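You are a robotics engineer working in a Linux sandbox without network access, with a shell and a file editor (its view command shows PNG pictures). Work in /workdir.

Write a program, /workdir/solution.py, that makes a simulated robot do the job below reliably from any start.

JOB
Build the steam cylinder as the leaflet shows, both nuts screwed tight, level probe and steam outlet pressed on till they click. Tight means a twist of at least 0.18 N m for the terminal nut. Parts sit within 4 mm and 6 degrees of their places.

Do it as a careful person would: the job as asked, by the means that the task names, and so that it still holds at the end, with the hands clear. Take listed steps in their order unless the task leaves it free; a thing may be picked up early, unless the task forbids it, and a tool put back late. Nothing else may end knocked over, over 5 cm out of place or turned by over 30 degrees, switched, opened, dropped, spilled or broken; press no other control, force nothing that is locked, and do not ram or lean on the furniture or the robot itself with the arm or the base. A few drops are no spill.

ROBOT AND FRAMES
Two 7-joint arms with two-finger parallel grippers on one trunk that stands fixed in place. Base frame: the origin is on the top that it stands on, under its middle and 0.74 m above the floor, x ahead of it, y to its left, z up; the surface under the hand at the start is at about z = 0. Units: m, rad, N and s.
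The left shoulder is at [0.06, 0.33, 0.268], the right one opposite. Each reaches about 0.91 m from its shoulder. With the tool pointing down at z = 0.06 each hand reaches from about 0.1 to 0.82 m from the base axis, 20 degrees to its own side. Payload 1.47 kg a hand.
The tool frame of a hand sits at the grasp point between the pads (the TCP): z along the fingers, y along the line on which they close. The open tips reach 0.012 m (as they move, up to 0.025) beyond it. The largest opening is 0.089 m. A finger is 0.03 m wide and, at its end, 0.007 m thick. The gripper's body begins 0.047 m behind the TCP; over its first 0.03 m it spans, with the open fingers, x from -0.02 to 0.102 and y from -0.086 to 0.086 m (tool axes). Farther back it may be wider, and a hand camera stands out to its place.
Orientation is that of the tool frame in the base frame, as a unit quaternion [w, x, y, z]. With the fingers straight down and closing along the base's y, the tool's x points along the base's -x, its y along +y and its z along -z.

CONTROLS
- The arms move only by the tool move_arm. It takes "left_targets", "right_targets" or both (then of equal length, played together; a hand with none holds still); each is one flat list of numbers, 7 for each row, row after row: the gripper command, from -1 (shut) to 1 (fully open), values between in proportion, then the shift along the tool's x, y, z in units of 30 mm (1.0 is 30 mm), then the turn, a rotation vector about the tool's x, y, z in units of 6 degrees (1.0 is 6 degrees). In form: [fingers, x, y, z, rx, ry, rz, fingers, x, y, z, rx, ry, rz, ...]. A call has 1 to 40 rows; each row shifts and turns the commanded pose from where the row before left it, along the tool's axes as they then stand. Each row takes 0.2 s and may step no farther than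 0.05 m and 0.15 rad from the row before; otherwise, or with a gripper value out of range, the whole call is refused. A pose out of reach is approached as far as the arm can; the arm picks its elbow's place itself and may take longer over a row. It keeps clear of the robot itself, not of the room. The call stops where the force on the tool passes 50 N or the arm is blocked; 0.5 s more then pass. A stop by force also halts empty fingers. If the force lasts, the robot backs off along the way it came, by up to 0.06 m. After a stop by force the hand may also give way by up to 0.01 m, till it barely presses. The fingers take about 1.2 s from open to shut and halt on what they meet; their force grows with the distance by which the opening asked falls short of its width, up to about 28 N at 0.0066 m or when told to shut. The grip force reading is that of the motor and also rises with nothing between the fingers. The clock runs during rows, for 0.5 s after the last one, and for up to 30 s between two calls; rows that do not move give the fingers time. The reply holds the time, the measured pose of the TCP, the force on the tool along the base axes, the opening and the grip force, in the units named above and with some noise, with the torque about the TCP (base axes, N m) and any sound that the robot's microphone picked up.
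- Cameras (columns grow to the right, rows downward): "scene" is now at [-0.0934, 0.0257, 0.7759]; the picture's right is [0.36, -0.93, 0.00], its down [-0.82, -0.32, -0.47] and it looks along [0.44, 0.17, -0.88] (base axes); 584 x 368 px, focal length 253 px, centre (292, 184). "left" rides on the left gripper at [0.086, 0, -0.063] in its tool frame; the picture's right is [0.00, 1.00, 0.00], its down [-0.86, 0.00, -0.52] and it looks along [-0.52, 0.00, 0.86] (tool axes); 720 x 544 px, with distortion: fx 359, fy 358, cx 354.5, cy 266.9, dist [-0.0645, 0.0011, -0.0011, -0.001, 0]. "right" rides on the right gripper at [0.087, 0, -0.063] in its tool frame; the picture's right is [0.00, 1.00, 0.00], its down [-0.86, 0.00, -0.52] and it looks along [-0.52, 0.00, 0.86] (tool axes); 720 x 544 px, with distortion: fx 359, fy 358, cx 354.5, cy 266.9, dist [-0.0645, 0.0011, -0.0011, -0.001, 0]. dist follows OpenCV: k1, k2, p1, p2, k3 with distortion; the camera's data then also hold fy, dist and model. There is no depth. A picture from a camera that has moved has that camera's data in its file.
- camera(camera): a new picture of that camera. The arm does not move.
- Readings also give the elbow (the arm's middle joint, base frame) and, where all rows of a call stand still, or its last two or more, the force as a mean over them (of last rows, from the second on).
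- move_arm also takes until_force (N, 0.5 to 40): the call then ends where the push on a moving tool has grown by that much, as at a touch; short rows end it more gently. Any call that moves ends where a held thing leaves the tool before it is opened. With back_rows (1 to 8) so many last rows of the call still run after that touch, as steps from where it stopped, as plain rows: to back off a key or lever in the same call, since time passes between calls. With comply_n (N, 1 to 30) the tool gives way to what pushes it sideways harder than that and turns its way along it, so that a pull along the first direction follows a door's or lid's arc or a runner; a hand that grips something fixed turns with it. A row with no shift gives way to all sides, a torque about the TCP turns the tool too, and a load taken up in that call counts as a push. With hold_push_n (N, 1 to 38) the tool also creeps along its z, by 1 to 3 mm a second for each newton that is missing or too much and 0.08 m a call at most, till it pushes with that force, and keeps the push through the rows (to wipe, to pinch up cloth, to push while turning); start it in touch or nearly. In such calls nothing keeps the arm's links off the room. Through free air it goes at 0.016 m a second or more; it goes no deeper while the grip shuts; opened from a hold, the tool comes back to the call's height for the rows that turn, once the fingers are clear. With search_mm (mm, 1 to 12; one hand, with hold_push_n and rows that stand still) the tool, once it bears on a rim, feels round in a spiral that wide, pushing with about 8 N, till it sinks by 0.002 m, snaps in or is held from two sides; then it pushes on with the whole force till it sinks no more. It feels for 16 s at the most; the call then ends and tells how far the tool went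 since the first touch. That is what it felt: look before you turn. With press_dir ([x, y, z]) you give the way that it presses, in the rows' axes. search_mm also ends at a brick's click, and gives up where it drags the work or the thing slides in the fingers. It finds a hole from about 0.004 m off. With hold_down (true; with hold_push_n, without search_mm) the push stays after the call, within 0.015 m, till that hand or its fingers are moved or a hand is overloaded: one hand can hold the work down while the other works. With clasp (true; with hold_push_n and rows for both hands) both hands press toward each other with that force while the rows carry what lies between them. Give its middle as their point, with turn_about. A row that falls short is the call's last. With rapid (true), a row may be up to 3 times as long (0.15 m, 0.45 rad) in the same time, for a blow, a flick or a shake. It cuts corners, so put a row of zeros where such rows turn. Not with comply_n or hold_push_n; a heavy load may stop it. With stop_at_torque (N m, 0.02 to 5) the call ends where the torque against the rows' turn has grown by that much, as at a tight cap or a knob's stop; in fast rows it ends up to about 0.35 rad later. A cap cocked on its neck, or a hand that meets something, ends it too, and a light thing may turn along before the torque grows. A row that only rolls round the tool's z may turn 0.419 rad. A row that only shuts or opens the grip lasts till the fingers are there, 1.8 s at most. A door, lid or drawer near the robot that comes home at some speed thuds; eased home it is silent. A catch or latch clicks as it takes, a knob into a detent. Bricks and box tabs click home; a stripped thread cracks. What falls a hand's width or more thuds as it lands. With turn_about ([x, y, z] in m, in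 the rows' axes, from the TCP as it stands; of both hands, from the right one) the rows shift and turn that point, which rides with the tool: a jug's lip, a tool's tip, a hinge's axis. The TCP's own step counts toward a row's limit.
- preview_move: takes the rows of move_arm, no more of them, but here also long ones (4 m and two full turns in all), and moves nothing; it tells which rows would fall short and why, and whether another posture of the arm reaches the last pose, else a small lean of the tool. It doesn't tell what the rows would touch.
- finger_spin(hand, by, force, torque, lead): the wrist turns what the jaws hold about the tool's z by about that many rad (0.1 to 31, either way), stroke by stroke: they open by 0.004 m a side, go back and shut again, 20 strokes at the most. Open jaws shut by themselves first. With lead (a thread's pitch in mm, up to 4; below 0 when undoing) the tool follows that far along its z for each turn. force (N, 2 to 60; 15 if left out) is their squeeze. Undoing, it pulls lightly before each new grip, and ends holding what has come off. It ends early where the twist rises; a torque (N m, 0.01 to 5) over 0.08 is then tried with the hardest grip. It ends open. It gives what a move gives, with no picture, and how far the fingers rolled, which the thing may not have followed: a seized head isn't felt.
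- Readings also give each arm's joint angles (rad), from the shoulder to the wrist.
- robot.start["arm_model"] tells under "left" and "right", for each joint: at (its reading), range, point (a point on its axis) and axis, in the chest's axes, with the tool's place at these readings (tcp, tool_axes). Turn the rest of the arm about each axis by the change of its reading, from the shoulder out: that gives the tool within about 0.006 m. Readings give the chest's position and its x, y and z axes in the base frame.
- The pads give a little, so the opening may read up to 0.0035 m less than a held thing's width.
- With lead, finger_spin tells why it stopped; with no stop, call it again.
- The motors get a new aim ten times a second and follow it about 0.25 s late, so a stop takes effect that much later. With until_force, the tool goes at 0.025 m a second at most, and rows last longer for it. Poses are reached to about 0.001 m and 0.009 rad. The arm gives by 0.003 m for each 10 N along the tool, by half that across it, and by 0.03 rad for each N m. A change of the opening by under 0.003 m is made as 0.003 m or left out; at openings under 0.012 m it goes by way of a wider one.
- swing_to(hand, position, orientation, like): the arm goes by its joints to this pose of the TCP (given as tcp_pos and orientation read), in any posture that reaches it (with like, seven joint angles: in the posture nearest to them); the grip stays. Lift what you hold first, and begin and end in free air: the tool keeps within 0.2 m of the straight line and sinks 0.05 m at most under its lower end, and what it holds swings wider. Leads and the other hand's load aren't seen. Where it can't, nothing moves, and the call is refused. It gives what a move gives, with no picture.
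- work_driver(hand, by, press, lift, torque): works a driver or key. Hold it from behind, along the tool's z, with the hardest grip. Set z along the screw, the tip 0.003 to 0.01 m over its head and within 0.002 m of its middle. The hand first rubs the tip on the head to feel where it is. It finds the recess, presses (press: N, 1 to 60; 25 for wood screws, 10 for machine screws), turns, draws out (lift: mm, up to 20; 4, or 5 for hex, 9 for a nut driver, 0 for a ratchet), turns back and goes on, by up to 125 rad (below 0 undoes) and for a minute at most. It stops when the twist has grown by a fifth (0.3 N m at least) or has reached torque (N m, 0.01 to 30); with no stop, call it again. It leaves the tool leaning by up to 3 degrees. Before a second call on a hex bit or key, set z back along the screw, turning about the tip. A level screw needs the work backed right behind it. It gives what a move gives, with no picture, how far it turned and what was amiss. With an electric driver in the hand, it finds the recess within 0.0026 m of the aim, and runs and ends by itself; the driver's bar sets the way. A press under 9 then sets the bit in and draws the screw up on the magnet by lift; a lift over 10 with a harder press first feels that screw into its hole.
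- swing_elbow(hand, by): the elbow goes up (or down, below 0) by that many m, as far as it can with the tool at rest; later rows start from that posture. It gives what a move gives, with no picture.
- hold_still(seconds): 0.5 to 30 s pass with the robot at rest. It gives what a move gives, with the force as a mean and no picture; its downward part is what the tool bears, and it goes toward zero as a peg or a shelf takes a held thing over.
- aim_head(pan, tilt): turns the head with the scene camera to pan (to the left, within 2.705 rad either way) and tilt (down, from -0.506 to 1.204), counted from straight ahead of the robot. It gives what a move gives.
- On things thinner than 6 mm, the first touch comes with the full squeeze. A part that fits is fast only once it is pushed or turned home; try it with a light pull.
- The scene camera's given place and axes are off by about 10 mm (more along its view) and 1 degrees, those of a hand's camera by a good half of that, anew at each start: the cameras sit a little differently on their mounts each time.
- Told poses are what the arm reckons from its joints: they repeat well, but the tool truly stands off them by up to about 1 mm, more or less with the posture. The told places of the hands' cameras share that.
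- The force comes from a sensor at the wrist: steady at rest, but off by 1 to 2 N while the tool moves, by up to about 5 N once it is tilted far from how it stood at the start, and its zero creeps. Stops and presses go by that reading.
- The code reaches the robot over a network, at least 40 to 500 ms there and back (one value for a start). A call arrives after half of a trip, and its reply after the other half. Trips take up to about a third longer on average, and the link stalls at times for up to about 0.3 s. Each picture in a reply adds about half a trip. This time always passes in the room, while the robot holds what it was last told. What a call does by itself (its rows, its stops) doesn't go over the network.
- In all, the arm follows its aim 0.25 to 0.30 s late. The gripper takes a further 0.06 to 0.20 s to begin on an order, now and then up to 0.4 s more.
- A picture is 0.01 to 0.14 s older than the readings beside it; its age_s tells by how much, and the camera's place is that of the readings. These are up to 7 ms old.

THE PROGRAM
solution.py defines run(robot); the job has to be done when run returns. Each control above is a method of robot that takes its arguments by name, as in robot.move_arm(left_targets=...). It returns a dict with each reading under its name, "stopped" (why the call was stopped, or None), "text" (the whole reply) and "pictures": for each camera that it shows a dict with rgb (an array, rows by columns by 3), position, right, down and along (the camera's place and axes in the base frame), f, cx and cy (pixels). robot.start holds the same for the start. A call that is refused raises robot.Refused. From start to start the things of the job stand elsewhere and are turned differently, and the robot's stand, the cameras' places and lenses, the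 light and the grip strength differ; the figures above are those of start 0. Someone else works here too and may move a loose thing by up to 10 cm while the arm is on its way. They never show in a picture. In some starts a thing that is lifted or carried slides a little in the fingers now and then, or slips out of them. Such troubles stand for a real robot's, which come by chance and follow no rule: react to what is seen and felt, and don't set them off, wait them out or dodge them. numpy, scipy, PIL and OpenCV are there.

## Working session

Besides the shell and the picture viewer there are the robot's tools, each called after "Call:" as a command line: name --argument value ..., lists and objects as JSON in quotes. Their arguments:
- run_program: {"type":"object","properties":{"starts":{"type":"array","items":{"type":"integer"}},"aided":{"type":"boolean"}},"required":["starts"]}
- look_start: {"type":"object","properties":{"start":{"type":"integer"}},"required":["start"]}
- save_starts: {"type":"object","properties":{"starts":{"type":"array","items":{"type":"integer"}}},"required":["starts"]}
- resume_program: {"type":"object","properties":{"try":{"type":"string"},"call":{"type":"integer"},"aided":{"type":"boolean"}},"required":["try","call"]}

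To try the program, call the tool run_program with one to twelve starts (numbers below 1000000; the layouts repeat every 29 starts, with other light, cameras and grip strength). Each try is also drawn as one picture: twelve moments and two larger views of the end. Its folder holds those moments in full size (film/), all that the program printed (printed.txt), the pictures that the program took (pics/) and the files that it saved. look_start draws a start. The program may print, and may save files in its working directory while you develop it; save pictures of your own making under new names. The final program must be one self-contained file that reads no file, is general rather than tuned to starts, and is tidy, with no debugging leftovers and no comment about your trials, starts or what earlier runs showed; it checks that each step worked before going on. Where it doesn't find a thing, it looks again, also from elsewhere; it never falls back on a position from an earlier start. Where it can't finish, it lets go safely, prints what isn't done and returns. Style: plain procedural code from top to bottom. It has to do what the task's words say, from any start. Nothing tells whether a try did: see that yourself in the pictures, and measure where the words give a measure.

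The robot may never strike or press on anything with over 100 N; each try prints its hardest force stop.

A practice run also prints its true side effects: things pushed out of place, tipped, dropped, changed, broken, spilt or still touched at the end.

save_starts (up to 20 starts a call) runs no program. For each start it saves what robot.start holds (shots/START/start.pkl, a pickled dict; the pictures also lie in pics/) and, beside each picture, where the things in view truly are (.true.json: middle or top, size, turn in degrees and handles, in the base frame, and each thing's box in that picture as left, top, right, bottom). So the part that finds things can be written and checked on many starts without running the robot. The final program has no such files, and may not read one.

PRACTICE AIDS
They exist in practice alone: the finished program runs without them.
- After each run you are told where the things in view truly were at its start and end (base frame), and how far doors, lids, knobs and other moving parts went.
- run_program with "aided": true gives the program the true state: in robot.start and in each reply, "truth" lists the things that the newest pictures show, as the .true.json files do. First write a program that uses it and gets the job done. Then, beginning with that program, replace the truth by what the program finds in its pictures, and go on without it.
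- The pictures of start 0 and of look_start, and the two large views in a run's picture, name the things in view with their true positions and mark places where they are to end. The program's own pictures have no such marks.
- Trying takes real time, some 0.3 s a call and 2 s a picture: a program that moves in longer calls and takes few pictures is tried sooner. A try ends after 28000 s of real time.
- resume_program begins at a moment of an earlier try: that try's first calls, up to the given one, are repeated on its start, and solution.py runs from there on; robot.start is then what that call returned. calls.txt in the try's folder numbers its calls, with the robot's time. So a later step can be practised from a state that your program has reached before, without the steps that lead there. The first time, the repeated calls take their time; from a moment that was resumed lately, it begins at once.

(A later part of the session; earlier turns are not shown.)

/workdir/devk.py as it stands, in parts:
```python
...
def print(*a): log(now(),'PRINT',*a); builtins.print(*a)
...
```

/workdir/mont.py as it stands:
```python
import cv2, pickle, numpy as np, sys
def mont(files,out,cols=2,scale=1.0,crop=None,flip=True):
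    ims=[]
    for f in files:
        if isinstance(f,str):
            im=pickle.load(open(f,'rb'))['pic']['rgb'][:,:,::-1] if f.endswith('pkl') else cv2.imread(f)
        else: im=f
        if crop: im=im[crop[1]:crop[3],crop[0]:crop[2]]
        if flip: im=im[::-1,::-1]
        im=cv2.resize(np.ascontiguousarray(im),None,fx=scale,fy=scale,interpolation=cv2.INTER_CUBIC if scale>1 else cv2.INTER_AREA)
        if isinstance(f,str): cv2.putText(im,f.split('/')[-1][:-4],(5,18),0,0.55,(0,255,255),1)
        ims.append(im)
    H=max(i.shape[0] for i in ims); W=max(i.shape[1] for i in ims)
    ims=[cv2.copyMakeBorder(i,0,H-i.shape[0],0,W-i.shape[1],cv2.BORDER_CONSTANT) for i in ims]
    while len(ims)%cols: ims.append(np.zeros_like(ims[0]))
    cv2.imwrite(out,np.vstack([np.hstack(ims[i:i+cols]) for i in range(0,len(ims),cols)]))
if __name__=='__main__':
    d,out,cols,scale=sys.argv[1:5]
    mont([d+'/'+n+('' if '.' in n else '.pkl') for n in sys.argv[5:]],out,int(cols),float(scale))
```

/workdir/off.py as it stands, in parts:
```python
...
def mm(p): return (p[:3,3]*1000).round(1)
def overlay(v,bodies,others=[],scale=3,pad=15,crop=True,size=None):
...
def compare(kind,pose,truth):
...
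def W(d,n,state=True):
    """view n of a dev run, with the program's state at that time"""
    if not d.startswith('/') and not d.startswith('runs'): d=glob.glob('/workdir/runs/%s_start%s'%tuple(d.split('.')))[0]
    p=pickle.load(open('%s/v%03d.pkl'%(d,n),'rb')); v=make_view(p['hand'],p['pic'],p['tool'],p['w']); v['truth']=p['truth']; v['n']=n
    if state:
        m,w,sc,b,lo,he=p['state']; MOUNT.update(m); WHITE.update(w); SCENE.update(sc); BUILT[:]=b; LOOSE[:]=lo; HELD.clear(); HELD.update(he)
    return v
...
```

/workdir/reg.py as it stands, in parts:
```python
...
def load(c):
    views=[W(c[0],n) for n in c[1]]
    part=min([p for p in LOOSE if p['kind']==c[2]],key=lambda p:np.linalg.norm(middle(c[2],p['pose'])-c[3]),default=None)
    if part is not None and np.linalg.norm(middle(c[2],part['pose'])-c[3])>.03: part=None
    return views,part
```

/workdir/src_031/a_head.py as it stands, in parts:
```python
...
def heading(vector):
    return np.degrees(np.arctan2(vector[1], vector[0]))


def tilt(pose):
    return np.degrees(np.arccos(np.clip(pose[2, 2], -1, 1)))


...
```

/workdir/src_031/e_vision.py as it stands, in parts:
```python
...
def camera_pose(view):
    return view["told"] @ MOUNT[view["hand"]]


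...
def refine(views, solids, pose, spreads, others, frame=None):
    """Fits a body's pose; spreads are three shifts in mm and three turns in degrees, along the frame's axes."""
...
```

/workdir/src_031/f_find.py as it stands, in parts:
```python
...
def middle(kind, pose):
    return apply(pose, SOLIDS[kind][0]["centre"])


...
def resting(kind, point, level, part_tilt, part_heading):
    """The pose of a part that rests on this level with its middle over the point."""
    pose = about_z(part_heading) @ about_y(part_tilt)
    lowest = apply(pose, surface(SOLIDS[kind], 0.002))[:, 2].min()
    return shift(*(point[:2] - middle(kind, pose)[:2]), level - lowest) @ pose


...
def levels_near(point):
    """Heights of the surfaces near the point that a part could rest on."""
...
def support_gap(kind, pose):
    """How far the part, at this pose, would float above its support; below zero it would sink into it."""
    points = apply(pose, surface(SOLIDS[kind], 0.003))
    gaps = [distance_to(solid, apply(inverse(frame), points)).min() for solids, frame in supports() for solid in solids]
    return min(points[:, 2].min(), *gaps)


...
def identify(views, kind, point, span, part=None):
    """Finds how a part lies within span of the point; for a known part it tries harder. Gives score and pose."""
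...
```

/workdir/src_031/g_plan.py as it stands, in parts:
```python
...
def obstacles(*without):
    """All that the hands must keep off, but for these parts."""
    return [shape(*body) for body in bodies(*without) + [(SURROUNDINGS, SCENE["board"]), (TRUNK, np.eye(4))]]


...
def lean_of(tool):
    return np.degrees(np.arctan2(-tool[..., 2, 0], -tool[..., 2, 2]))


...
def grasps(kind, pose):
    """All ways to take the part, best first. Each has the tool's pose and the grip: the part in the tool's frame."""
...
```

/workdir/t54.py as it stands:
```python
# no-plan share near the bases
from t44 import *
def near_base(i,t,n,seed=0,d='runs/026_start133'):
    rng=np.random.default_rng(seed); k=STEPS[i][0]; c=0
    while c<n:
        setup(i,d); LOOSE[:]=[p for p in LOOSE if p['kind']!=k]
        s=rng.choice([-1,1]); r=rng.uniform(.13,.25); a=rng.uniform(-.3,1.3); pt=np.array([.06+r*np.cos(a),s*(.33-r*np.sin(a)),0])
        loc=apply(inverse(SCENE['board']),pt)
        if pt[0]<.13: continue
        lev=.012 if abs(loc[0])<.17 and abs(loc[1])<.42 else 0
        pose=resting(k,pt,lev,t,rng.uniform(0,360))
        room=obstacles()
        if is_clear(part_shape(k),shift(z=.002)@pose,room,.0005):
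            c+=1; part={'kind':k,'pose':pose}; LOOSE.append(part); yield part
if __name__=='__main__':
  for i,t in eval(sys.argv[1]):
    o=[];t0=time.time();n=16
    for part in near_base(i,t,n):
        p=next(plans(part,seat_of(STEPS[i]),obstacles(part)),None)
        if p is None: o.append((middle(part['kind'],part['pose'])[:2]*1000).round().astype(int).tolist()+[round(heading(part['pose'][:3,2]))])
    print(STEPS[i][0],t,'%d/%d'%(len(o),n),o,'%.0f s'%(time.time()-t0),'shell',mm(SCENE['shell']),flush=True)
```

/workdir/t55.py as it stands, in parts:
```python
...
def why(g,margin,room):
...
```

View /workdir/runs/031_start230/film.png

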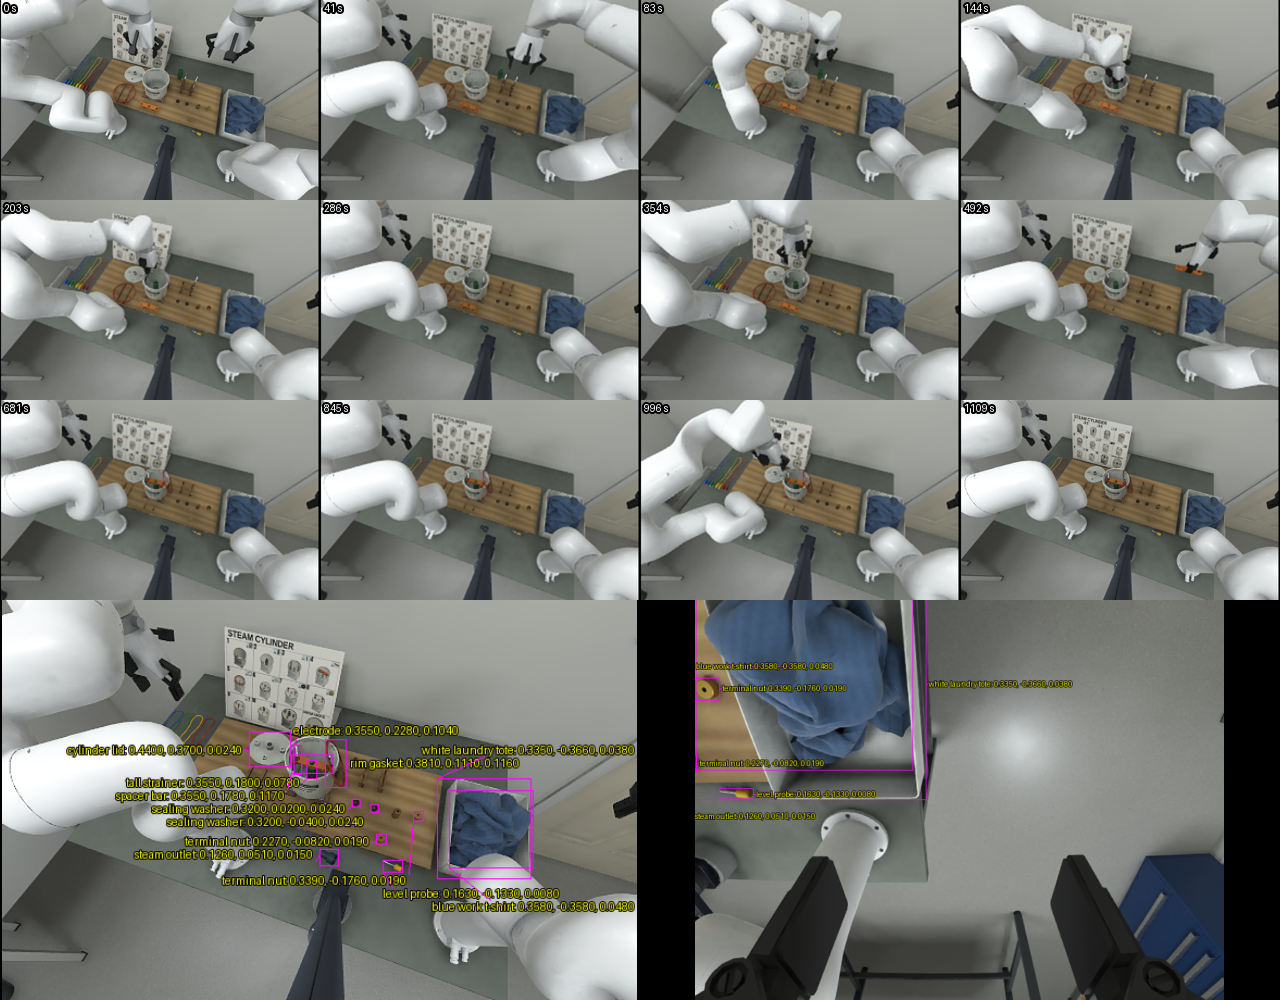

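```bash
cd /workdir && cat > t57.py <<'EOF'
from off import *
ims=[]
for n in (57,58,71,72):
    p=pickle.load(open('runs/031_start230/v%03d.pkl'%n,'rb')); ims.append(cv2.resize(p['pic']['rgb'][:,:,::-1],None,fx=.8,fy=.8))
    print([ (t['centre'],t['tilt'],t['yaw']) for t in p['truth'] if 'gasket' in t['name']])
cv2.imwrite('o.png',np.vstack([np.hstack(ims[:2]),np.hstack(ims[2:])]))
EOF
python3 t57.py; grep -h DROP runs/0{22,23,26,28,29,31}*/log.txt | sed 's/^ *[0-9.]* *[0-9]* #[0-9]* *DROP//' | sort | cut -c1-150; ls -d runs/0{22,23,26,28,29,31}* | wc -l
```

```text
[([0.381, 0.111, 0.116], 65, -105.0)]
[([0.381, 0.111, 0.116], 65, -105.0)]
[([0.381, 0.111, 0.116], 65, -105.0)]
[([0.381, 0.111, 0.116], 65, -105.0)]
 bar 12.5 s after pick at [225.6, 121.5, 47.2] now [446.1, -122.9, 127.8] move_arm True
 bar 2.8 s after pick at [223.9, 122.0, 47.2] now [224.3, 122.1, 98.5] move_arm False
 bar 3.8 s after pick at [443.4, -175.1, 38.4] now [443.7, -174.5, 212.9] move_arm True
 bar 4.3 s after pick at [444.5, -280.4, 38.4] now [444.3, -280.2, 178.2] move_arm False
 gasket 13.8 s after pick at [335.5, 295.3, 48.3] now [403.8, 131.8, 198.2] move_arm False
 gasket 4.1 s after pick at [336.5, 345.6, 48.3] now [337.0, 345.6, 256.5] move_arm False
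 gasket 6.7 s after pick at [319.1, 420.2, 48.3] now [426.8, 178.4, 286.8] swing_to True
 gasket 8.7 s after pick at [340.9, 275.8, 48.2] now [400.5, 138.3, 287.3] swing_to False
 nut 1.8 s after pick at [178.4, -271.6, 36.3] now [179.4, -272.2, 57.5] move_arm False
 nut 10.3 s after pick at [233.3, 32.3, 44.6] now [444.8, -128.5, 74.4] move_arm False
 nut 11.5 s after pick at [462.4, -107.8, 37.6] now [407.6, 431.0, 131.7] move_arm True
 nut 3.7 s after pick at [208.9, 36.6, 40.8] now [209.3, 36.7, 173.4] move_arm False
 nut 3.9 s after pick at [157.0, -159.5, 30.3] now [157.0, -159.3, 159.7] move_arm False
 nut 4.0 s after pick at [439.9, -230.8, 37.6] now [439.5, -231.1, 248.0] move_arm True
 nut 4.1 s after pick at [460.9, -262.4, 39.6] now [461.0, -261.4, 252.3] move_arm True
 nut 4.2 s after pick at [276.7, -42.1, 40.8] now [276.8, -42.4, 241.1] move_arm True
 nut 4.2 s after pick at [437.0, -230.6, 37.6] now [437.1, -229.8, 256.9] move_arm True
 nut 4.2 s after pick at [461.3, -221.3, 39.6] now [461.8, -220.9, 285.3] move_arm True
 nut 4.3 s after pick at [286.4, -209.7, 40.8] now [286.5, -209.5, 288.6] move_arm True
 nut 6.0 s after pick at [281.6, -222.2, 40.8] now [281.6, -222.8, 288.2] move_arm True
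 nut 8.7 s after pick at [168.2, -113.6, 35.7] now [279.9, -99.6, 291.3] swing_to True
 outlet 2.4 s after pick at [272.9, -274.6, 42.1] now [273.0, -274.1, 71.0] move_arm False
 outlet 5.2 s after pick at [237.2, -143.5, 41.1] now [236.3, -143.4, 290.1] swing_to True
 outlet 8.7 s after pick at [134.7, -67.4, 29.1] now [448.1, -189.2, 172.6] move_arm True
 probe 5.5 s after pick at [451.3, -268.8, 36.8] now [451.6, -267.7, 283.5] move_arm True
 probe 6.8 s after pick at [309.4, -265.3, 43.5] now [440.2, -228.7, 291.6] swing_to True
 probe 7.3 s after pick at [279.0, -96.5, 38.5] now [376.5, -105.9, 291.0] swing_to True
 probe 8.2 s after pick at [265.1, -322.0, 43.5] now [372.5, -289.4, 300.0] swing_to True
 strainer 2.2 s after pick at [509.4, 56.9, 125.9] now [509.4, 57.1, 155.1] move_arm False
 strainer 4.3 s after pick at [520.0, -148.4, 125.9] now [519.5, -148.6, 371.4] move_arm True
 strainer 4.5 s after pick at [446.7, -180.5, 125.9] now [446.6, -180.7, 375.2] move_arm True
58
```

View /workdir/o.png

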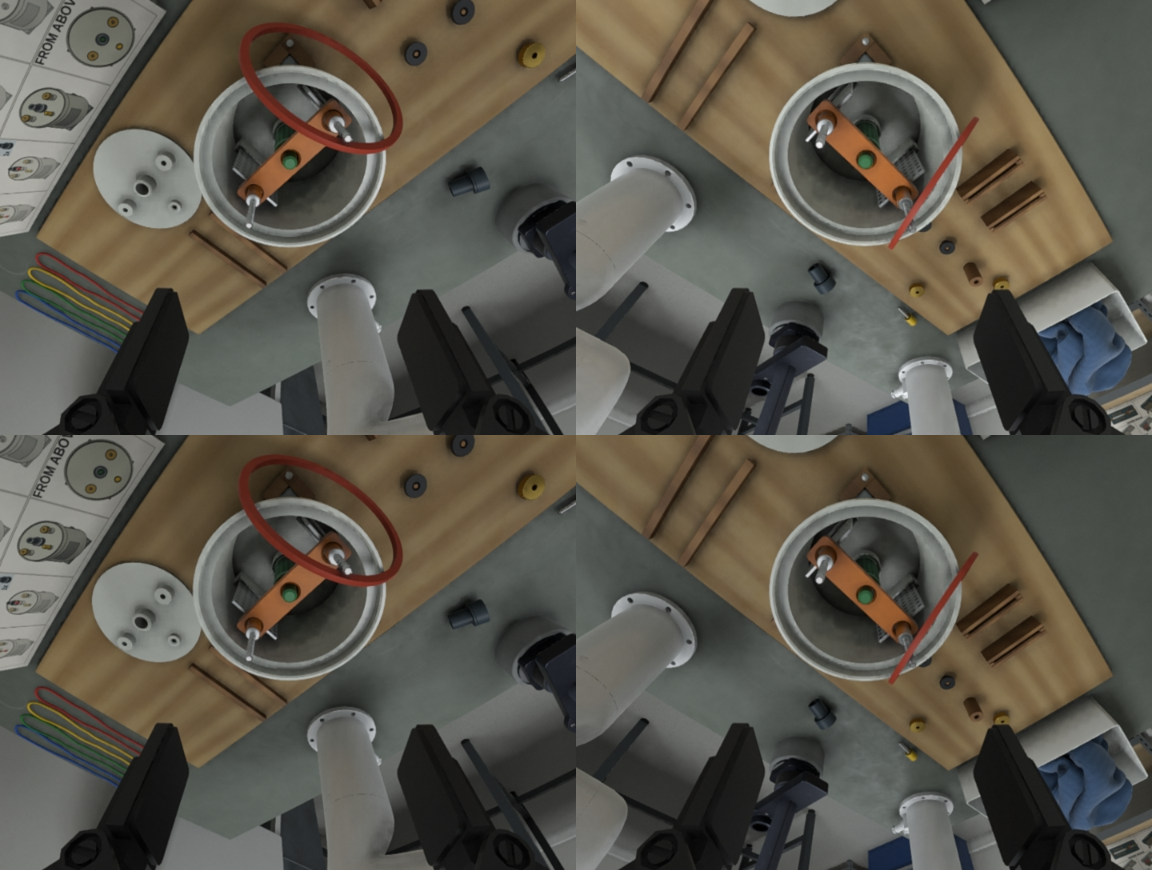

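```bash
cd /workdir && cat devinj.py; grep -B16 -A12 "cannot be brought" runs/031_start213/log.txt | cut -c1-260; echo; grep -B6 -A22 "no way was" runs/031_start220/log.txt | cut -c1-230
```

```text
# practice only: drops each part once at a random point of its carry
RNG=np.random.default_rng(int(abs(time.time()*1000))%100000)
INJ={'todo':False,'n':0}
present0=present
def present(hand,goal,height):
    g=HELD[hand]
    if INJ['todo'] and RNG.random()<(.55 if goal['leans'][1]==46 else 1):
        INJ['todo']=False; park(other_hand(hand)); mode=RNG.random()
        if mode<.08: glide(hand,shift(z=RNG.uniform(.02,.06))@AIM[hand],15)
        elif mode<.55:
            rise(hand); d=(tops(hand,AIM[hand])[0]-AIM[hand])[:3,3]*RNG.uniform(.1,1)
            if reachable(hand,shift(*d)@AIM[hand]): move(hand,shift(*d)@AIM[hand])
        else:
            lift_clear(hand); c=middle(g['kind'],AIM[hand]@g['grip']); d=(middle(g['kind'],goal['pose'])-c)[:2]*RNG.uniform(0,1)
            while g['kind'] in('strainer','electrode','bar') and np.linalg.norm(c[:2]+d-SCENE['shell'][:2,3])<.11 and np.linalg.norm(d)>.002: d*=.9
            if reachable(hand,shift(*d)@AIM[hand]): move(hand,shift(*d)@AIM[hand])
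        log(now(),'  INJECT',g['kind'],r1(middle(g['kind'],AIM[hand]@g['grip'])))
        jaws(hand,g['width']+.006); jaws(hand,0); raise Trouble('injected')
    return present0(hand,goal,height)
def tighten(pose): pass
home0=is_home
def is_home(step,pose): return pose is not None and (step[0]=='nut' or home0(step,pose))
def run(robot):
    connect(robot)
    take_stock([s[0] for s in STEPS],get_bearings()); failed=False
    for i,step in enumerate(STEPS):
        INJ['todo']=step[0] in KINDS
        for k in range(4):
            try:
                do_step(i,k>0 or failed); failed=False; log(now(),'RESULT',step[0],'ok',k); break
            except Trouble as t: log(now(),'PRINT',t)
            except Exception: log(traceback.format_exc()); failed=True; break
        else:
            failed=True; log(now(),'RESULT',step[0],'FAILED',[(t['centre'],t['tilt'],t['yaw']) for t in TRUTH['last'] if step[0] in t['name']])
            if step[0] in('strainer','electrode','lid'): note_built(step,SCENE['shell']@place_of(step))
KINDS=list(HH)
1330.7   83 #551   NOSWING left [404.4, 26.2, 304.8] y-248 l33
1330.7   83 #551   NOSWING left [369.0, 77.9, 304.8] y-188 l33
1330.7   83 #551   NOSWING left [322.5, 115.8, 304.8] y-188 l33
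1330.7   83 #551   NOSWING left [415.5, 40.0, 304.8] y-188 l33
1330.7   83 #551   NOSWING left [355.5, 64.9, 304.8] y-263 l33
1330.7   83 #551   NOSWING left [310.9, 104.9, 304.8] y-263 l33
1330.7   83 #551   NOSWING left [400.2, 24.8, 304.8] y-263 l33
1330.7   83 #551   NOSWING left [369.0, 81.9, 304.8] y-173 l33
1330.7   83 #551   NOSWING left [322.2, 119.5, 304.8] y-173 l33
1330.7   83 #551   NOSWING left [415.8, 44.4, 304.8] y-173 l33
1330.7   83 #551   NOSWING left [351.5, 64.9, 304.8] y82 l33
1330.7   83 #551   NOSWING left [307.1, 105.3, 304.8] y82 l33
1330.7   83 #551   NOSWING left [395.9, 24.6, 304.8] y82 l33
1330.7   83 #551   NOSWING left [368.1, 85.8, 304.8] y-158 l33
1330.7   83 #551   NOSWING left [321.0, 123.1, 304.8] y-158 l33
1330.7   83 #551   NOSWING left [415.1, 48.6, 304.8] y-158 l33
1330.7   83 #551 PRINT Setback: the outlet cannot be brought to its place in this grip
1330.7   83 #551 STEP 11 outlet
1358.0   84 #563   review v110,111 [353.4, 80.2, 0.2] 0.3  [[0.354, 0.08, 0.081]]
1358.0   84 #563   seated v110,111 0.07 None
1387.7   86 #579   identify v116,117 0.51 outlet [229.5, -114.0, 27.9] t101.0 h100 ERR [-0.5, -0.0, 0.9] true t101 y10
1387.7   86 #579 stock 1 of 1 o[231, -120] t101
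1395.1   87 #583   identify v118,119 0.51 outlet [229.5, -113.9, 27.2] t101.1 h100 ERR [-0.5, 0.1, 0.2] true t101 y10
1395.1   87 #583   grasp left y-260 l-68 [225.3, -89.8, 38.6] w 0.0228 open 0.0368 pad [-8.0, 0.0, 15.9]
1409.4   87 #589   follow v120 0.51 d [0.2, 1.9, -0.0] outlet [229.7, -112.0, 27.7] t101.1 h100 ERR [-0.3, 2.0, 0.7] true t101 y10
1425.9   87 #597   grip v121 0.51 d [-0.9, -0.3, -1.5] [-0.0, -0.0, 0.0] w 0.0228 outlet [354.0, 80.0, 212.8] t0.2 h64 ERR [-0.0, -1.0, 0.8] true t1 y-27 PRIOR  [-0.4, -1.2, 0.6] 
1425.9   87 #597   review v121 [353.8, 79.8, 0.5] 0.0  [[0.354, 0.08, 0.081]]
1432.4   88 #602   sink True dz 0.9 F [-1.6, 1.2, 4.2]
1446.1   88 #609   review v122,123 [353.6, 80.2, 0.2] 0.3  [[0.354, 0.08, 0.081]]

    1100.6   58 #406 finge l  p [355.3, 30.6, 192.2] y70 l-1 q [28, -7, 16, 131, 3, 56, -67] F [-0.2, -0.4, -0.6] w 0.0387 fingers rolled: 14.992 | strokes: 6
    1142.4   58 #408 finge l  p [355.5, 30.6, 190.0] y-231 l-1 q [24, -8, 21, 132, 3, 55, -8] F [-0.4, -0.5, -0.1] w 0.0381 fingers rolled: 7.191 | strokes: 5 | stopped: the twist at the wrist rose to the torque asked for
1155.0   59 #416   review v83,84 [354.9, 80.9, 0.6] 0.1  [[0.355, 0.081, 0.081]]
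1155.0   59 #416   seated v83,84 0.55 dz 0.4 nut [354.7, 30.7, 174.4] t1.7 h1 ERR [-0.3, -0.3, 0.4] true t0 y-97
1155.0   59 #416 STEP 10 probe
1169.7   60 #424   identify v85,86 0.44 probe [168.7, -223.7, 8.4] t82.7 h-91 ERR [-1.3, 1.3, 0.4] true t90 y179
1169.7   71 #424 PRINT Setback: no way was found to grip the probe
1169.7   71 #424 STEP 10 probe
1195.1   72 #430   review v87,88 [354.8, 80.6, 0.5] 0.1  [[0.355, 0.081, 0.081]]
1195.1   72 #430   seated v87,88 0.08 None
1210.6   80 #439   lead 0 v89,90,91,92 0.29 probe [168.5, -223.6, 7.9] t78.3 h-87 ERR [-1.5, 1.4, -0.1] true t90 y179
1232.6   81 #446   identify v93,94 0.46 probe [168.7, -223.3, 8.3] t90.0 h-92 ERR [-1.3, 1.7, 0.3] true t90 y179
1232.6   81 #446 stock 2 of 2 o[218, -152] t101 p[168, -240] t90
1249.3   83 #454   identify v95,96 0.48 probe [168.9, -223.0, 8.2] t90.0 h-92 ERR [-1.1, 2.0, 0.2] true t90 y179
1249.3   84 #454   grasp right y-182 l25 [165.8, -222.9, 27.4] w 0.055799999999999995 open 0.0698 pad [11.0, 0.0, 16.3]
1260.5   84 #459   follow v97 0.31 d [-0.2, -0.8, 0.0] probe [168.7, -223.8, 8.0] t90.0 h-92 ERR [-1.3, 1.2, -0.0] true t90 y179
1266.2   84 #461   lay down at [412.0, -310.0, 20.0] t90
1277.5   85 #466   grip v98 0.38 d [0.2, -0.8, 0.5] [0.3, -0.0, 1.5] w 0.0561 probe [431.4, -290.4, 48.9] t89.8 h43 ERR [1.4, -2.4, -1.1] true t90 y-45 PRIOR  [1.7, -1.6, -0.2] 
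1297.5   85 #475   identify v99,100 0.44 probe [429.8, -288.2, 20.5] t90.0 h47 ERR [-1.2, -0.2, 0.5] true t90 y-44
1297.5   85 #475   grasp right y47 l-68 [450.2, -266.1, 36.8] w 0.016 open 0.0300 pad [-11.0, 0.0, 17.5]
1309.9   86 #480   follow v101 0.45 d [0.3, 0.3, 0.0] probe [430.1, -287.8, 20.0] t90.0 h47 ERR [-0.9, 0.2, 0.0] true t90 y-44
1328.7   86 #488   grip v102 0.35 d [-0.1, -1.7, -0.4] [-0.5, -0.0, 0.1] w 0.0155 probe [305.3, 81.3, 206.5] t0.5 h-122 ERR [-1.7, 0.3, 0.5] true t0 y156 PRIOR  [-0.1, -0.1, 0.5] 
1328.7   86 #488   review v102 [353.9, 80.9, 0.6] -0.0  [[0.355, 0.081, 0.081]]
    1339.6   86 #491 move_ r {'hold_push_n': 8, 'search_mm': 4} p [317.5, 94.4, 194.4] y-122 l24 q [57, 27, 1, 85, 0, 92, 0] F [-0.1, -0.7, 1.2] w 0.0155 the right tool went since the first touch: [0.0007, 0.0007, -0.0064] | stopp
1340.5   86 #492   sink True dz -8.9 F [0.2, -0.6, 0.8]
1356.0   87 #500   review v103,104 [355.0, 80.6, 0.4] 0.1  [[0.355, 0.081, 0.081]]
1356.0   87 #500   seated v103,104 0.63 dz 13.9 probe [307.9, 80.7, 163.9] t0.2 h-0 ERR [-0.1, 0.7, -1.1] true t2 y157
    1379.2   87 #518 move_ l  p [306.8, 79.7, 202.6] y-225 l-1 q [43, -22, 2, 143, 1, 58, 0] F [-1.0, -0.2, 16.4] w 0.0 heard: snap [-0.6, 0.2, 16.3]
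1392.6   87 #526   review v105,106 [355.0, 80.4, 0.6] 0.2  [[0.355, 0.08, 0.081]]
```

```bash
cd /workdir && cat src/e_vision.py; grep -B12 -A12 "fingers missed" runs/031_start214/log.txt | cut -c1-230
```

```text
# ---------------------------------------------------------------- measuring in pictures

MOUNT = {hand: np.eye(4) for hand in HANDS}  # true camera pose in the frame of the told one
WHITE = {}                                   # the shell's colour as each camera sees it


def edge_field(image, blur):
    """For each pixel a complex number: twice the angle of the edge there, and how clear it is."""
    smooth = cv2.GaussianBlur(image, (0, 0), blur)
    across, down = cv2.Sobel(smooth, -1, 1, 0) / 8, cv2.Sobel(smooth, -1, 0, 1) / 8
    xx, yy, xy = (cv2.GaussianBlur(p.sum(axis=2), (0, 0), blur) for p in (across ** 2, down ** 2, across * down))
    floor = (0.035 * smooth.mean(axis=2) + 1.5) ** 2 / blur
    return ((xx - yy + 2j * xy) / (xx + yy + floor)).astype(np.complex64)


def make_view(hand, picture, tool, opening):
    told = shift(*picture["position"])
    told[:3, :3] = Rotation.from_matrix(np.array([picture[k] for k in ("right", "down", "along")]).T).as_matrix()
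    image = picture["rgb"].astype(np.float32)
    return {"hand": hand, "told": told, "tool": tool, "opening": opening, "lens": picture,
            "image": cv2.GaussianBlur(image, (0, 0), 0.7), "sharp": edge_field(image, 0.8), "soft": edge_field(image, 1.6)}


def look(hand):
    picture = call("camera", camera=hand)["pictures"][hand]
    return make_view(hand, picture, tool_pose(hand), reading(hand, "gripper_width"))


def camera_pose(view):
    return view["told"] @ MOUNT[view["hand"]]


def project(view, points, pose=np.eye(4)):
    """Pixels of a body's points; given many poses of the body, a row of them for each."""
    lens, pose = view["lens"], inverse(camera_pose(view)) @ pose
    x, y, depth = np.moveaxis(points @ pose[..., :3, :3].swapaxes(-1, -2) + pose[..., None, :3, 3], -1, 0)
    x, y = x / np.maximum(depth, 1e-3), y / np.maximum(depth, 1e-3)
    k1, k2, p1, p2, k3 = lens["dist"]
    square = np.minimum(x * x + y * y, 3)
    gain = 1 + square * (k1 + square * (k2 + square * k3))
    return np.stack([lens["f"] * (x * gain + 2 * p1 * x * y + p2 * (square + 2 * x * x)) + lens["cx"],
                     lens["fy"] * (y * gain + p1 * (square + 2 * y * y) + 2 * p2 * x * y) + lens["cy"]], axis=-1)


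def in_picture(view, pixels):
    rows, columns = view["sharp"].shape
    return (pixels[..., 0] > 3) & (pixels[..., 0] < columns - 4) & (pixels[..., 1] > 3) & (pixels[..., 1] < rows - 4)


def in_sight(view, points, others):
    """Which base frame points are neither outside the picture nor behind the fingers or the others."""
    seen = in_picture(view, project(view, points))
    for solids, pose in [(fingers(view["opening"] + 0.0005), view["tool"])] + others:
        back = inverse(pose)
        local, eye = apply(back, points[seen]), apply(back, camera_pose(view)[:3, 3])
        seen[seen] = ~np.any([hidden_by(solid, local, eye) for solid in solids], axis=0)
    return seen


def outline(view, solids, pose, others):
    """The body's edge points that the view shows, in the body's frame, and the edges' normals in the picture."""
    eye = apply(inverse(pose), camera_pose(view)[:3, 3])
    spacing = 4 * np.linalg.norm(eye - solids[0]["centre"]) / view["lens"]["f"]
    points, directions = map(np.vstack, zip(*[edges_of(s, spacing, eye) for s in solids if s["edges"]]))
    seen = in_sight(view, apply(pose, points), [(solids, pose)] + others)
    points, directions = points[seen], directions[seen]
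    along = unit(project(view, points + 1e-4 * directions, pose) - project(view, points, pose))
    return points, np.c_[-along[:, 1], along[:, 0]]


def sample(image, pixels):
    column, row = np.moveaxis(np.rint(pixels).astype(int), -1, 0)
    return image[np.clip(row, 0, image.shape[0] - 1), np.clip(column, 0, image.shape[1] - 1)]


def agreement(view, field, pixels, normals):
    """Per point, from -1 to 1: whether the picture has an edge there that runs the same way."""
    return (sample(view[field], pixels) * (normals[:, 0] - 1j * normals[:, 1]) ** 2).real * in_picture(view, pixels)


def edge_share(views, solids, pose, others, changes):
    """How well the body's edges match the pictures after each of these small changes of its pose."""
    total, count = 0, 5
    for view in views:
        points, normals = outline(view, solids, pose, others)
        keep = slice(None, None, 1 + len(points) // 150)
        total = total + agreement(view, "soft", project(view, points[keep], changes @ pose), normals[keep]).sum(axis=1)
        count += len(points[keep])
    return total / count


def scan(views, solids, pose, span, others, plane=np.eye(3)[:2]):
    """Slides the body in the plane, up to span either way, to where its edges match best. Gives score and pose."""
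    nearest = min(np.linalg.norm(camera_pose(view)[:3, 3] - pose[:3, 3]) for view in views)
    steps = np.linspace(-span, span, 2 * int(span / (0.008 * nearest)) + 3)
    changes = nudge(np.array(list(product(steps, steps))) @ np.c_[plane, 0 * plane])
    scores = edge_share(views, solids, pose, others, changes)
    return scores.max(), changes[np.argmax(scores)] @ pose


def nearest_edges(view, pixels, normals, reach):
    """How far along each normal the picture's edge lies, and how much to trust it."""
    steps = np.arange(-reach - 1, reach + 1.01, 0.5)
    places = pixels[:, None] + steps[:, None] * normals[:, None]
    profile = np.stack([map_coordinates(view["image"][..., k], [places[..., 1], places[..., 0]], order=1, mode="nearest")
                        for k in range(3)], axis=-1)
    slope = np.linalg.norm(profile[:, 2:] - profile[:, :-2], axis=2)
    before, at, after, steps = slope[:, :-2], slope[:, 1:-1], slope[:, 2:], steps[2:-2]
    merit = np.sqrt(at) * (at > before) * (at >= after) * np.exp(-(steps / reach) ** 2)
    pick = np.arange(len(pixels)), np.argmax(merit, axis=1)
    bend = np.minimum(before[pick] - 2 * at[pick] + after[pick], -1e-6)
    found = steps[pick[1]] + np.clip(0.25 * (before[pick] - after[pick]) / bend, -0.3, 0.3)
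    clear = agreement(view, "sharp", pixels + found[:, None] * normals, normals)
    return found, np.maximum(clear, 0) * (merit[pick] > 0)


def adjust(views, things, poses_for, spreads, others, reaches=(5, 3, 2, 2)):
    """Finds the values, each within about its spread of zero, for which the things' edges fit the views.

    Each thing is a list of solids, and poses_for(values, view) lists their poses. Gives the values and a score up to 1.
    """
    spreads = np.array(spreads, float)
    scaled, score = np.zeros(len(spreads)), 0.0
    for reach in reaches:
        gaps, trusts, slopes = [], [], []
        for view in views:
            placed = list(zip(things, poses_for(scaled * spreads, view)))
            varied = np.array([poses_for((scaled + 0.01 * way) * spreads, view) for way in np.eye(len(spreads))])
            for k, (solids, pose) in enumerate(placed):
                points, normals = outline(view, solids, pose, others + placed[:k] + placed[k + 1:])
                pixels = project(view, points, pose)
                gap, trust = nearest_edges(view, pixels, normals, reach)
                gaps.append(gap)
                trusts.append(trust)
                slopes.append(((project(view, points, varied[:, k]) - pixels) * normals).sum(axis=2).T / 0.01)
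        gaps, trusts, slopes = np.concatenate(gaps), np.concatenate(trusts), np.vstack(slopes)
        step = np.zeros(len(spreads))
        for _ in range(6):
            weights = trusts / (1 + ((gaps - slopes @ step) / (0.3 * reach)) ** 2)
            step = np.linalg.solve((slopes.T * weights) @ slopes + np.eye(len(spreads)), (slopes.T * weights) @ gaps - scaled)
        scaled = scaled + step
        score = (trusts * np.exp(-((gaps - slopes @ step) / 0.9) ** 2)).sum() / (len(gaps) + 5)
    return scaled * spreads, score


def refine(views, solids, pose, spreads, others, frame=None):
    """Fits a body's pose; spreads are three shifts in mm and three turns in degrees, along the frame's axes."""
    frame = shift(*apply(pose, solids[0]["centre"])) if frame is None else frame
    rest = inverse(frame) @ pose
    spreads = np.r_[np.array(spreads[:3]) / 1000, np.radians(spreads[3:])]
    values, score = adjust(views, [solids], lambda values, view: [frame @ nudge(values) @ rest], spreads, others)
    return score, frame @ nudge(values) @ rest


def follow(views, solids, pose, span, spreads, others):
    """Finds a body that has shifted sideways by up to span. Gives score and pose."""
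    return refine(views, solids, scan(views, solids, pose, span, others)[1], spreads, others)
 871.4   89 #435   seated v98,99 0.57 dz 6.8 nut [355.7, 129.5, 180.8] t1.9 h0 ERR [0.7, 0.5, 0.8] true t0 y-86
 871.4   89 #435   grasp left y-139 l0 [355.9, 129.4, 199.6] w None open 0.0396 pad 
 875.9   89 #439   follow v100 0.46 d [-0.5, 0.7, 0.0] nut [355.4, 130.2, 180.8] t0.0 h0 ERR [0.4, 1.2, 0.8] true t0 y-86
     932.3   89 #441 finge l  p [354.9, 130.2, 195.6] y81 l1 q [32, -19, 3, 142, 0, 58, -65] F [0.0, 0.0, 0.5] w 0.0384 fingers rolled: 14.992 | strokes: 6
     990.0   89 #443 finge l  p [354.4, 130.4, 193.3] y81 l-1 q [30, -20, 4, 143, 3, 57, -67] F [-0.2, 0.5, -0.3] w 0.0388 fingers rolled: 14.992 | strokes: 6
    1031.7   89 #445 finge l  p [355.3, 130.7, 192.7] y-227 l1 q [21, -20, 12, 142, 5, 58, -17] F [-0.1, 0.2, -0.6] w 0.038 fingers rolled: 7.365 | strokes: 5 | stopped: the twist at the wrist rose to the torque asked for
1043.2   90 #453   review v101,102 [355.4, 80.0, 0.5] 0.3  [[0.355, 0.08, 0.081]]
1043.2   90 #453   seated v101,102 0.59 dz 1.6 nut [355.6, 130.2, 175.6] t1.6 h0 ERR [0.6, 0.2, 1.6] true t0 y-90
1043.2   90 #453 STEP 9 nut
1063.8   94 #462   identify v103,104 0.45 nut [176.3, -271.9, 20.0] t62.8 h-179 ERR [-0.7, 1.1, 8.0] true t59 y-61
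1063.8  107 #462   grasp right y-179 l25 [175.7, -272.0, 42.3] w 0.0256 open 0.0396 pad [8.0, 0.0, 19.8]
1090.8  107 #468   follow v105 0.18 d [6.2, 0.1, -0.0] nut [182.6, -271.9, 20.0] t62.8 h-179 ERR [5.6, 1.1, 8.0] true t59 y-61
1096.9  107 #471 PRINT Setback: the fingers missed the nut
1096.9  107 #471 STEP 9 nut
1109.8  108 #478   review v106,107 [355.3, 80.7, 0.2] 0.5  [[0.355, 0.08, 0.081]]
1109.8  108 #478   seated v106,107 0.08 None
1140.9  114 #493   identify v112,113 0.59 nut [139.8, -265.0, 7.3] t0.0 h-0 ERR [-0.2, 1.0, 0.3] true t0 y-47
1140.9  114 #493 stock 3 of 3 o[242, -251] t101 p[259, -323] t90 n[140, -265] t0
1152.5  115 #499   identify v114,115 0.61 nut [139.8, -265.2, 7.1] t0.0 h-0 ERR [-0.2, 0.8, 0.1] true t0 y-47
1152.5  124 #499   grasp right y-145 l33 [145.9, -260.9, 31.3] w 0.0256 open 0.0396 pad [4.0, 0.0, 19.8]
1172.0  125 #504   follow v116 0.43 d [-1.0, 0.1, 0.0] nut [138.8, -265.0, 7.0] t0.0 h-0 ERR [-1.2, 1.0, 0.0] true t0 y-47
1176.7  125 #506   lay down at [445.2, -277.3, 12.0] t0
1185.4  125 #511   grip v117 0.58 d [-0.6, -1.0, -1.0] [0.0, 0.0, -0.0] w 0.0252 nut [444.8, -276.9, 49.3] t0.1 h-165 ERR [-0.2, 1.1, 0.3] true t0 y-64 PRIOR  [-0.2, 0.1, -0.8] 
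1200.5  126 #520   identify v118,119 0.53 nut [444.0, -276.7, 19.7] t0.0 h-0 ERR [-0.0, 1.3, 0.7] true t0 y-64
1200.5  126 #520   grasp right y-180 l0 [444.0, -276.7, 40.8] w 0.0256 open 0.0396 pad [0.0, 0.0, 19.8]
```

```bash
cd /workdir && grep -A14 "STEP 11" runs/031_start213/log.txt | head -16 | cut -c1-260; grep -E " #(54[0-9]|55[0-6]) " runs/031_start213/calls.log | cut -c1-200; sed -n '60,200p' off.py; grep -E " #(45[4-9]|46[0-9]) " runs/031_start214/calls.log | cut -c1-150
```

```text
1240.3   78 #509 STEP 11 outlet
1240.3   78 #509   NOSWING left [129.7, -127.6, 285.0] y-225 l0
1245.8   78 #512   PREVIEW left [129.7, -127.6, 136.8] y0 l0 left hand would fall short: row 6, 7, 8, 9, 10, 11, 12, 13, 14, 15, 16, 17, 18, 19 (row 6: the arm would meet the other arm; short by 0.0 m and 0.122 rad; another posture of the arm reaches the last 
1245.8   78 #512   PREVIEW left [129.7, -127.6, 285.0] y-225 l0 left hand would fall short: row 3, 4 (row 3: the arm would meet the other arm; short by 0.009 m and 0.0 rad; no clear posture reaches the last pose from here; it does with the tool turned by [-0.2
1248.1   78 #513   NOSWING left [129.7, -127.6, 285.0] y0 l0
1253.4   79 #516   identify v103,104 0.47 outlet [131.5, -133.6, 14.8] t101.0 h-86 ERR [-0.5, 0.4, -0.2] true t101 y-177
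1253.4   81 #516   grasp right y-86 l15 [130.4, -116.9, 33.1] w 0.033600000000000005 open 0.0476 pad [0.0, 0.0, 15.4]
1253.4   81 #516   PREVIEW left [129.7, -127.6, 285.0] y0 l0 left hand would fall short: row 2, 3, 4 (row 2: the arm would meet the other arm; short by 0.032 m and 0.0 rad; no clear posture reaches the last pose from here; it does with the tool turned by [-0.2
1268.8   81 #523   follow v105 0.29 d [-1.4, -0.9, -0.0] outlet [130.1, -134.5, 15.7] t101.0 h-86 ERR [-1.9, -0.5, 0.7] true t101 y-177
1273.6   81 #525   lay down at [230.7, -134.6, 32.1] t101
1283.4   81 #530   grip v106 0.36 d [-0.1, 1.9, -0.4] [-0.3, 0.0, -1.0] w 0.034 outlet [224.9, -113.2, 57.8] t101.1 h101 ERR [-2.1, 0.8, 0.8] true t101 y10 PRIOR  [0.2, 0.7, 1.0] 
1307.6   82 #541   identify v107,108 0.49 outlet [229.4, -113.6, 27.7] t101.0 h100 ERR [0.4, 0.4, 0.7] true t101 y9
1307.6   82 #541   grasp left y-260 l-68 [225.2, -89.5, 38.6] w 0.0228 open 0.0368 pad [-8.0, 0.0, 15.9]
1321.6   83 #547   follow v109 0.47 d [0.1, 1.7, -0.0] outlet [229.4, -112.0, 27.7] t101.0 h100 ERR [0.4, 2.0, 0.7] true t101 y9
1330.7   83 #551   NOSWING left [362.9, 67.8, 304.8] y-233 l33
--
1307.6   82 #540 move_ l  p [228.0, -118.3, 149.0] y-180 l-0 q [71, 7, -2, 122, 0, 51, 70] F [-0.5, 0.3, -1.1] w 0.0887 
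1307.6   82 #541 camera left
1310.0   82 #542 move_ l  p [227.2, -117.8, 285.5] y-180 l-0 q [70, 0, 0, 107, 0, 73, 70] F [-0.5, 0.4, -0.9] w 0.0887 
1314.8   82 #543 swing l  p [225.0, -89.3, 283.0] y-261 l-68 q [64, -28, 5, 152, 133, 17, -137] F [0.7, 0.7, -0.4] w 0.0887 
1316.4   82 #544 move_ l  p [225.4, -88.6, 158.7] y-260 l-68 q [52, -10, 12, 158, 153, 39, -163] F [0.8, 0.9, -0.5] w 0.0887 
1318.0   82 #545 move_ l  p [225.0, -89.1, 158.7] y-260 l-68 q [52, -10, 12, 158, 153, 38, -163] F [0.7, 0.7, -0.3] w 0.0372 
1321.6   82 #546 move_ l {'until_force': 8} p [225.6, -90.1, 84.5] y-260 l-68 q [50, 6, 11, 157, 158, 52, -175] F [0.7, 0.6, -0.2] w 0.0372 
1321.6   82 #547 camera left
1324.8   83 #548 move_ l {'until_force': 4} p [225.3, -88.1, 38.7] y-260 l-68 q [66, 17, -6, 156, 159, 62, -176] F [0.8, 0.6, -0.2] w 0.0372 
1326.2   83 #549 move_ l  p [225.2, -88.0, 38.7] y-260 l-68 q [66, 17, -6, 156, 159, 62, -176] F [0.7, 0.6, 0.0] w 0.0228 
1328.2   83 #550 move_ l {'until_force': 15} p [225.4, -88.0, 68.0] y-260 l-68 q [66, 10, -5, 157, 158, 56, -174] F [0.7, 0.7, -0.4] w 0.0228 
1330.7   83 #551 move_ l  p [225.4, -88.3, 287.5] y-260 l-68 q [77, -28, -7, 150, 139, 12, -146] F [0.6, 0.7, -0.4] w 0.0228 
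1333.1   83 #552 move_ l  p [225.4, -88.4, 287.6] y-260 l-68 q [77, -28, -7, 150, 139, 11, -146] F [0.7, 0.6, -0.4] w 0.0228 
1334.1   83 #553 swing l  p [225.3, -88.0, 287.0] y-260 l-68 q [73, -29, -3, 150, 137, 13, -143] F [0.5, 0.5, -0.5] w 0.0228 
1336.1   83 #554 move_ l  p [225.6, -87.4, 98.2] y-260 l-68 q [58, 3, 3, 158, 157, 50, -172] F [0.6, 0.8, -0.4] w 0.0228 
1340.9   83 #555 move_ l {'until_force': 4} p [225.8, -87.9, 38.7] y-260 l-68 q [68, 17, -7, 156, 159, 63, -175] F [0.0, 1.9, 2.8] w 0.0228 
1341.9   83 #556 move_ l  p [225.4, -88.2, 37.6] y-260 l-68 q [68, 18, -7, 156, 159, 63, -175] F [0.7, 0.7, -0.2] w 0.03 
    else: dy=0
    bad=np.linalg.norm(e)>2.5 or abs(tilt(pose)-t['tilt'])>5 or abs(dy)>4
    return '%s e%s tilt %.0f/%d dyaw %.1f'%(kind,e.round(1).tolist(),tilt(pose),t['tilt'],dy),bad
ALLK=['lid','gasket','bar','strainer','electrode','electrode','outlet','probe','washer','washer','nut','nut']
def STATE(d):
    m,w,sc,lo=pickle.load(open('/workdir/st%s.pkl'%d[-2:],'rb')); MOUNT.update(m); WHITE.update(w); SCENE.update(sc); BUILT[:]=SOLIDS['shell']; LOOSE[:]=lo
def W(d,n,state=True):
    """view n of a dev run, with the program's state at that time"""
    if not d.startswith('/') and not d.startswith('runs'): d=glob.glob('/workdir/runs/%s_start%s'%tuple(d.split('.')))[0]
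    p=pickle.load(open('%s/v%03d.pkl'%(d,n),'rb')); v=make_view(p['hand'],p['pic'],p['tool'],p['w']); v['truth']=p['truth']; v['n']=n
    if state:
        m,w,sc,b,lo,he=p['state']; MOUNT.update(m); WHITE.update(w); SCENE.update(sc); BUILT[:]=b; LOOSE[:]=lo; HELD.clear(); HELD.update(he)
    return v
def label(im,t): cv2.putText(im,str(t),(3,14),0,.5,(0,255,255),1); return im
1046.6   90 #454 swing l  p [299.5, 550.3, 330.3] y-180 l-0 q [-44, -30, 1, 128, 1, 82, -43] F [-0.1, 0.9, 0.3] w 0.0888 
1049.5   90 #455 swing r  p [204.3, -301.0, 288.6] y-45 l-20 q [-8, -56, -1, 148, 11, 104, -142] F [0.4, 0.8, -0.4] w 0.0312 
1051.4   90 #456 move_ r  p [204.0, -301.0, 127.9] y-45 l-20 q [-8, -53, 0, 173, 12, 76, -147] F [0.9, 0.8, -0.2] w 0.0312 
1053.0   90 #457 move_ r  p [204.4, -301.0, 128.0] y-45 l-20 q [-8, -53, 0, 173, 12, 76, -147] F [0.2, 0.8, -0.3] w 0.0888 
1053.0   90 #458 camera right
1055.4   90 #459 move_ r  p [204.3, -301.5, 289.3] y-45 l-20 q [-8, -56, -1, 148, 11, 104, -142] F [0.3, 0.8, -0.5] w 0.0888 
1061.9   90 #460 swing r  p [175.2, -231.1, 288.6] y90 l-20 q [59, -53, 0, 147, -10, 104, 148] F [0.0, 0.6, 0.2] w 0.0888 
1063.8   91 #461 move_ r  p [175.4, -231.0, 127.6] y90 l-20 q [58, -49, -2, 171, -12, 75, 152] F [0.0, 0.6, 0.1] w 0.0888 
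1063.8   91 #462 camera right
1082.5  107 #463 move_ r  p [175.4, -231.5, 289.3] y90 l-20 q [59, -53, 0, 147, -11, 104, 148] F [0.2, 0.2, -0.2] w 0.0888 
1085.9  107 #464 swing r  p [175.5, -272.0, 289.2] y-179 l25 q [14, -50, 1, 145, 6, 109, 14] F [-0.1, 0.8, -0.3] w 0.0888 
1088.0  107 #465 move_ r  p [176.3, -271.9, 102.3] y-179 l25 q [14, -40, 2, 171, 8, 73, 10] F [-0.3, 1.0, -0.1] w 0.0888 
1089.6  107 #466 move_ r  p [175.3, -272.2, 102.3] y-179 l25 q [14, -40, 2, 172, 8, 73, 10] F [-0.1, 0.8, -0.3] w 0.0392 
1090.8  107 #467 move_ r {'until_force': 8} p [175.7, -272.2, 87.2] y-179 l25 q [14, -37, 2, 173, 8, 69, 10] F [0.1, 0.7, -0.4] w 0.0392 
1090.8  107 #468 camera right
1094.1  107 #469 move_ r {'until_force': 4} p [182.6, -271.7, 42.1] y-179 l25 q [14, -24, 2, 174, 9, 54, 8] F [0.0, 0.8, -0.3] w 0.0392 
```

```bash
cd /workdir && cat > t58.py <<'EOF'
from off import *
vs=[W('031.214',n) for n in (103,104)]
part=[p for p in LOOSE if p['kind']=='nut'][0]; print('prior',mm(part['pose']),middle('nut',part['pose']),tilt(part['pose']))
pt=middle('nut',part['pose'])
s,pose=identify(vs,'nut',pt,.014,part); print(s,compare('nut',pose,vs[0]['truth']),support_gap('nut',pose),levels_near(pt),mm(SCENE['board']))
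good=resting('nut',np.array([.176,-.273,0]),0,60,180); s2,p2=refine(vs,SOLIDS['nut'],good,TIPPED,[]); print(s2,compare('nut',p2,vs[0]['truth']),support_gap('nut',p2))
ims=[overlay(v,[(SOLIDS['nut'],p)],size=380,pad=25) for p in (pose,p2) for v in vs]
cv2.imwrite('o.png',np.hstack([cv2.resize(i,(300,300)) for i in ims]))
print([camera_pose(v)[:3,3] for v in vs])
EOF
python3 t58.py
```

```text
prior [ 183.3 -271.7   10.9] [ 0.18 -0.27  0.02] 62.30948727295345
0.447532148397757 ('nut e[-0.7, 1.1, 8.0] tilt 63/59 dyaw -27.5', np.True_) 0.0045076107499841915 [np.float64(0.0), np.float64(0.012)] [353.7  82.3   0. ]
0.40312666549211873 ('nut e[-0.7, 1.2, 3.5] tilt 60/59 dyaw -24.5', np.True_) 0.0021427435772655864
[array([ 0.17, -0.26,  0.22]), array([ 0.18, -0.28,  0.22])]
```

View /workdir/o.png

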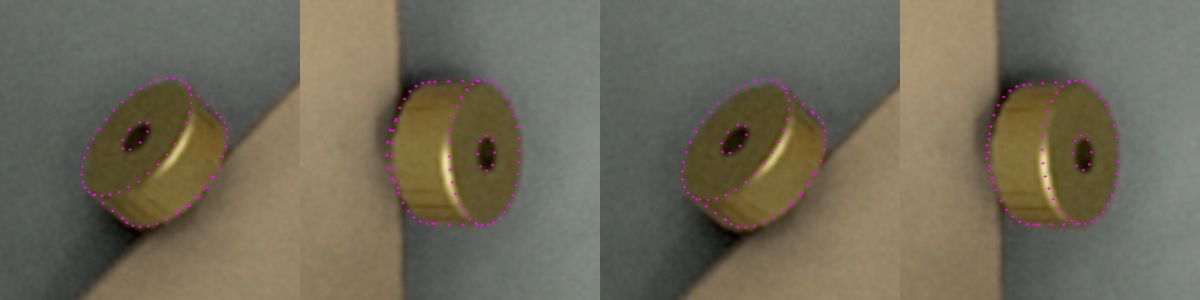

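```bash
cd /workdir && cat > t56.py <<'EOF'
from t55 import *
for n in (87,96):
    W('031.220',n); part=[p for p in LOOSE if p['kind']=='probe'][0]; print(mm(part['pose']),tilt(part['pose']),heading(part['pose'][:3,2]),mm(SCENE['board']))
    room=obstacles(part); c={}
    for g in grasps('probe',part['pose']):
        if g['hand']=='right': c.setdefault((round(g['width'],4),round(heading(g['tool'][:3,1])-90),round(lean_of(g['tool']))),Counter())[why(g,TIGHT,room)]+=1
    for k in sorted(c):
        if set(c[k])-{'board','trunk'}: print('  ',k,dict(c[k]))
EOF
python3 t56.py
```

```text
[ 169.4 -195.9    3.6] 82.71582888486566 -91.47239071583205 [353.7  81.8   0. ]
   (0.0048, -270, 0) {'trunk': 2, 'post': 2, 'self': 2}
   (0.0048, -93, 0) {'board': 4, 'self': 2}
   (0.0048, -91, 0) {'board': 2, 'post': 2, 'self': 2}
   (0.0048, -90, 0) {'post': 4, 'self': 2}
   (0.0048, 87, 0) {'board': 4, 'self': 2}
   (0.0048, 89, 0) {'board': 2, 'post': 2, 'self': 2}
   (0.0558, -181, 0) {'board': 4, 'post': 2}
[ 169.5 -195.3    8. ] 89.99928750097452 -91.67411643598544 [353.7  81.8   0. ]
   (0.0048, -92, -68) {'self': 1}
   (0.0048, -92, 0) {'board': 6, 'post': 6, 'self': 6}
   (0.0048, -92, 15) {'self': 1}
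   (0.0048, -92, 25) {'self': 1}
   (0.0048, -92, 33) {'self': 1}
   (0.0048, 88, -30) {'self': 1}
   (0.0048, 88, -15) {'self': 1}
   (0.0048, 88, 0) {'board': 6, 'post': 2, 'self': 6, 'trunk': 4}
   (0.0558, -182, 0) {'board': 4, 'post': 2}
   (0.0558, -182, 15) {'post': 1}
   (0.0558, -182, 25) {'OK': 1}
   (0.0558, -182, 33) {'OK': 1}
```

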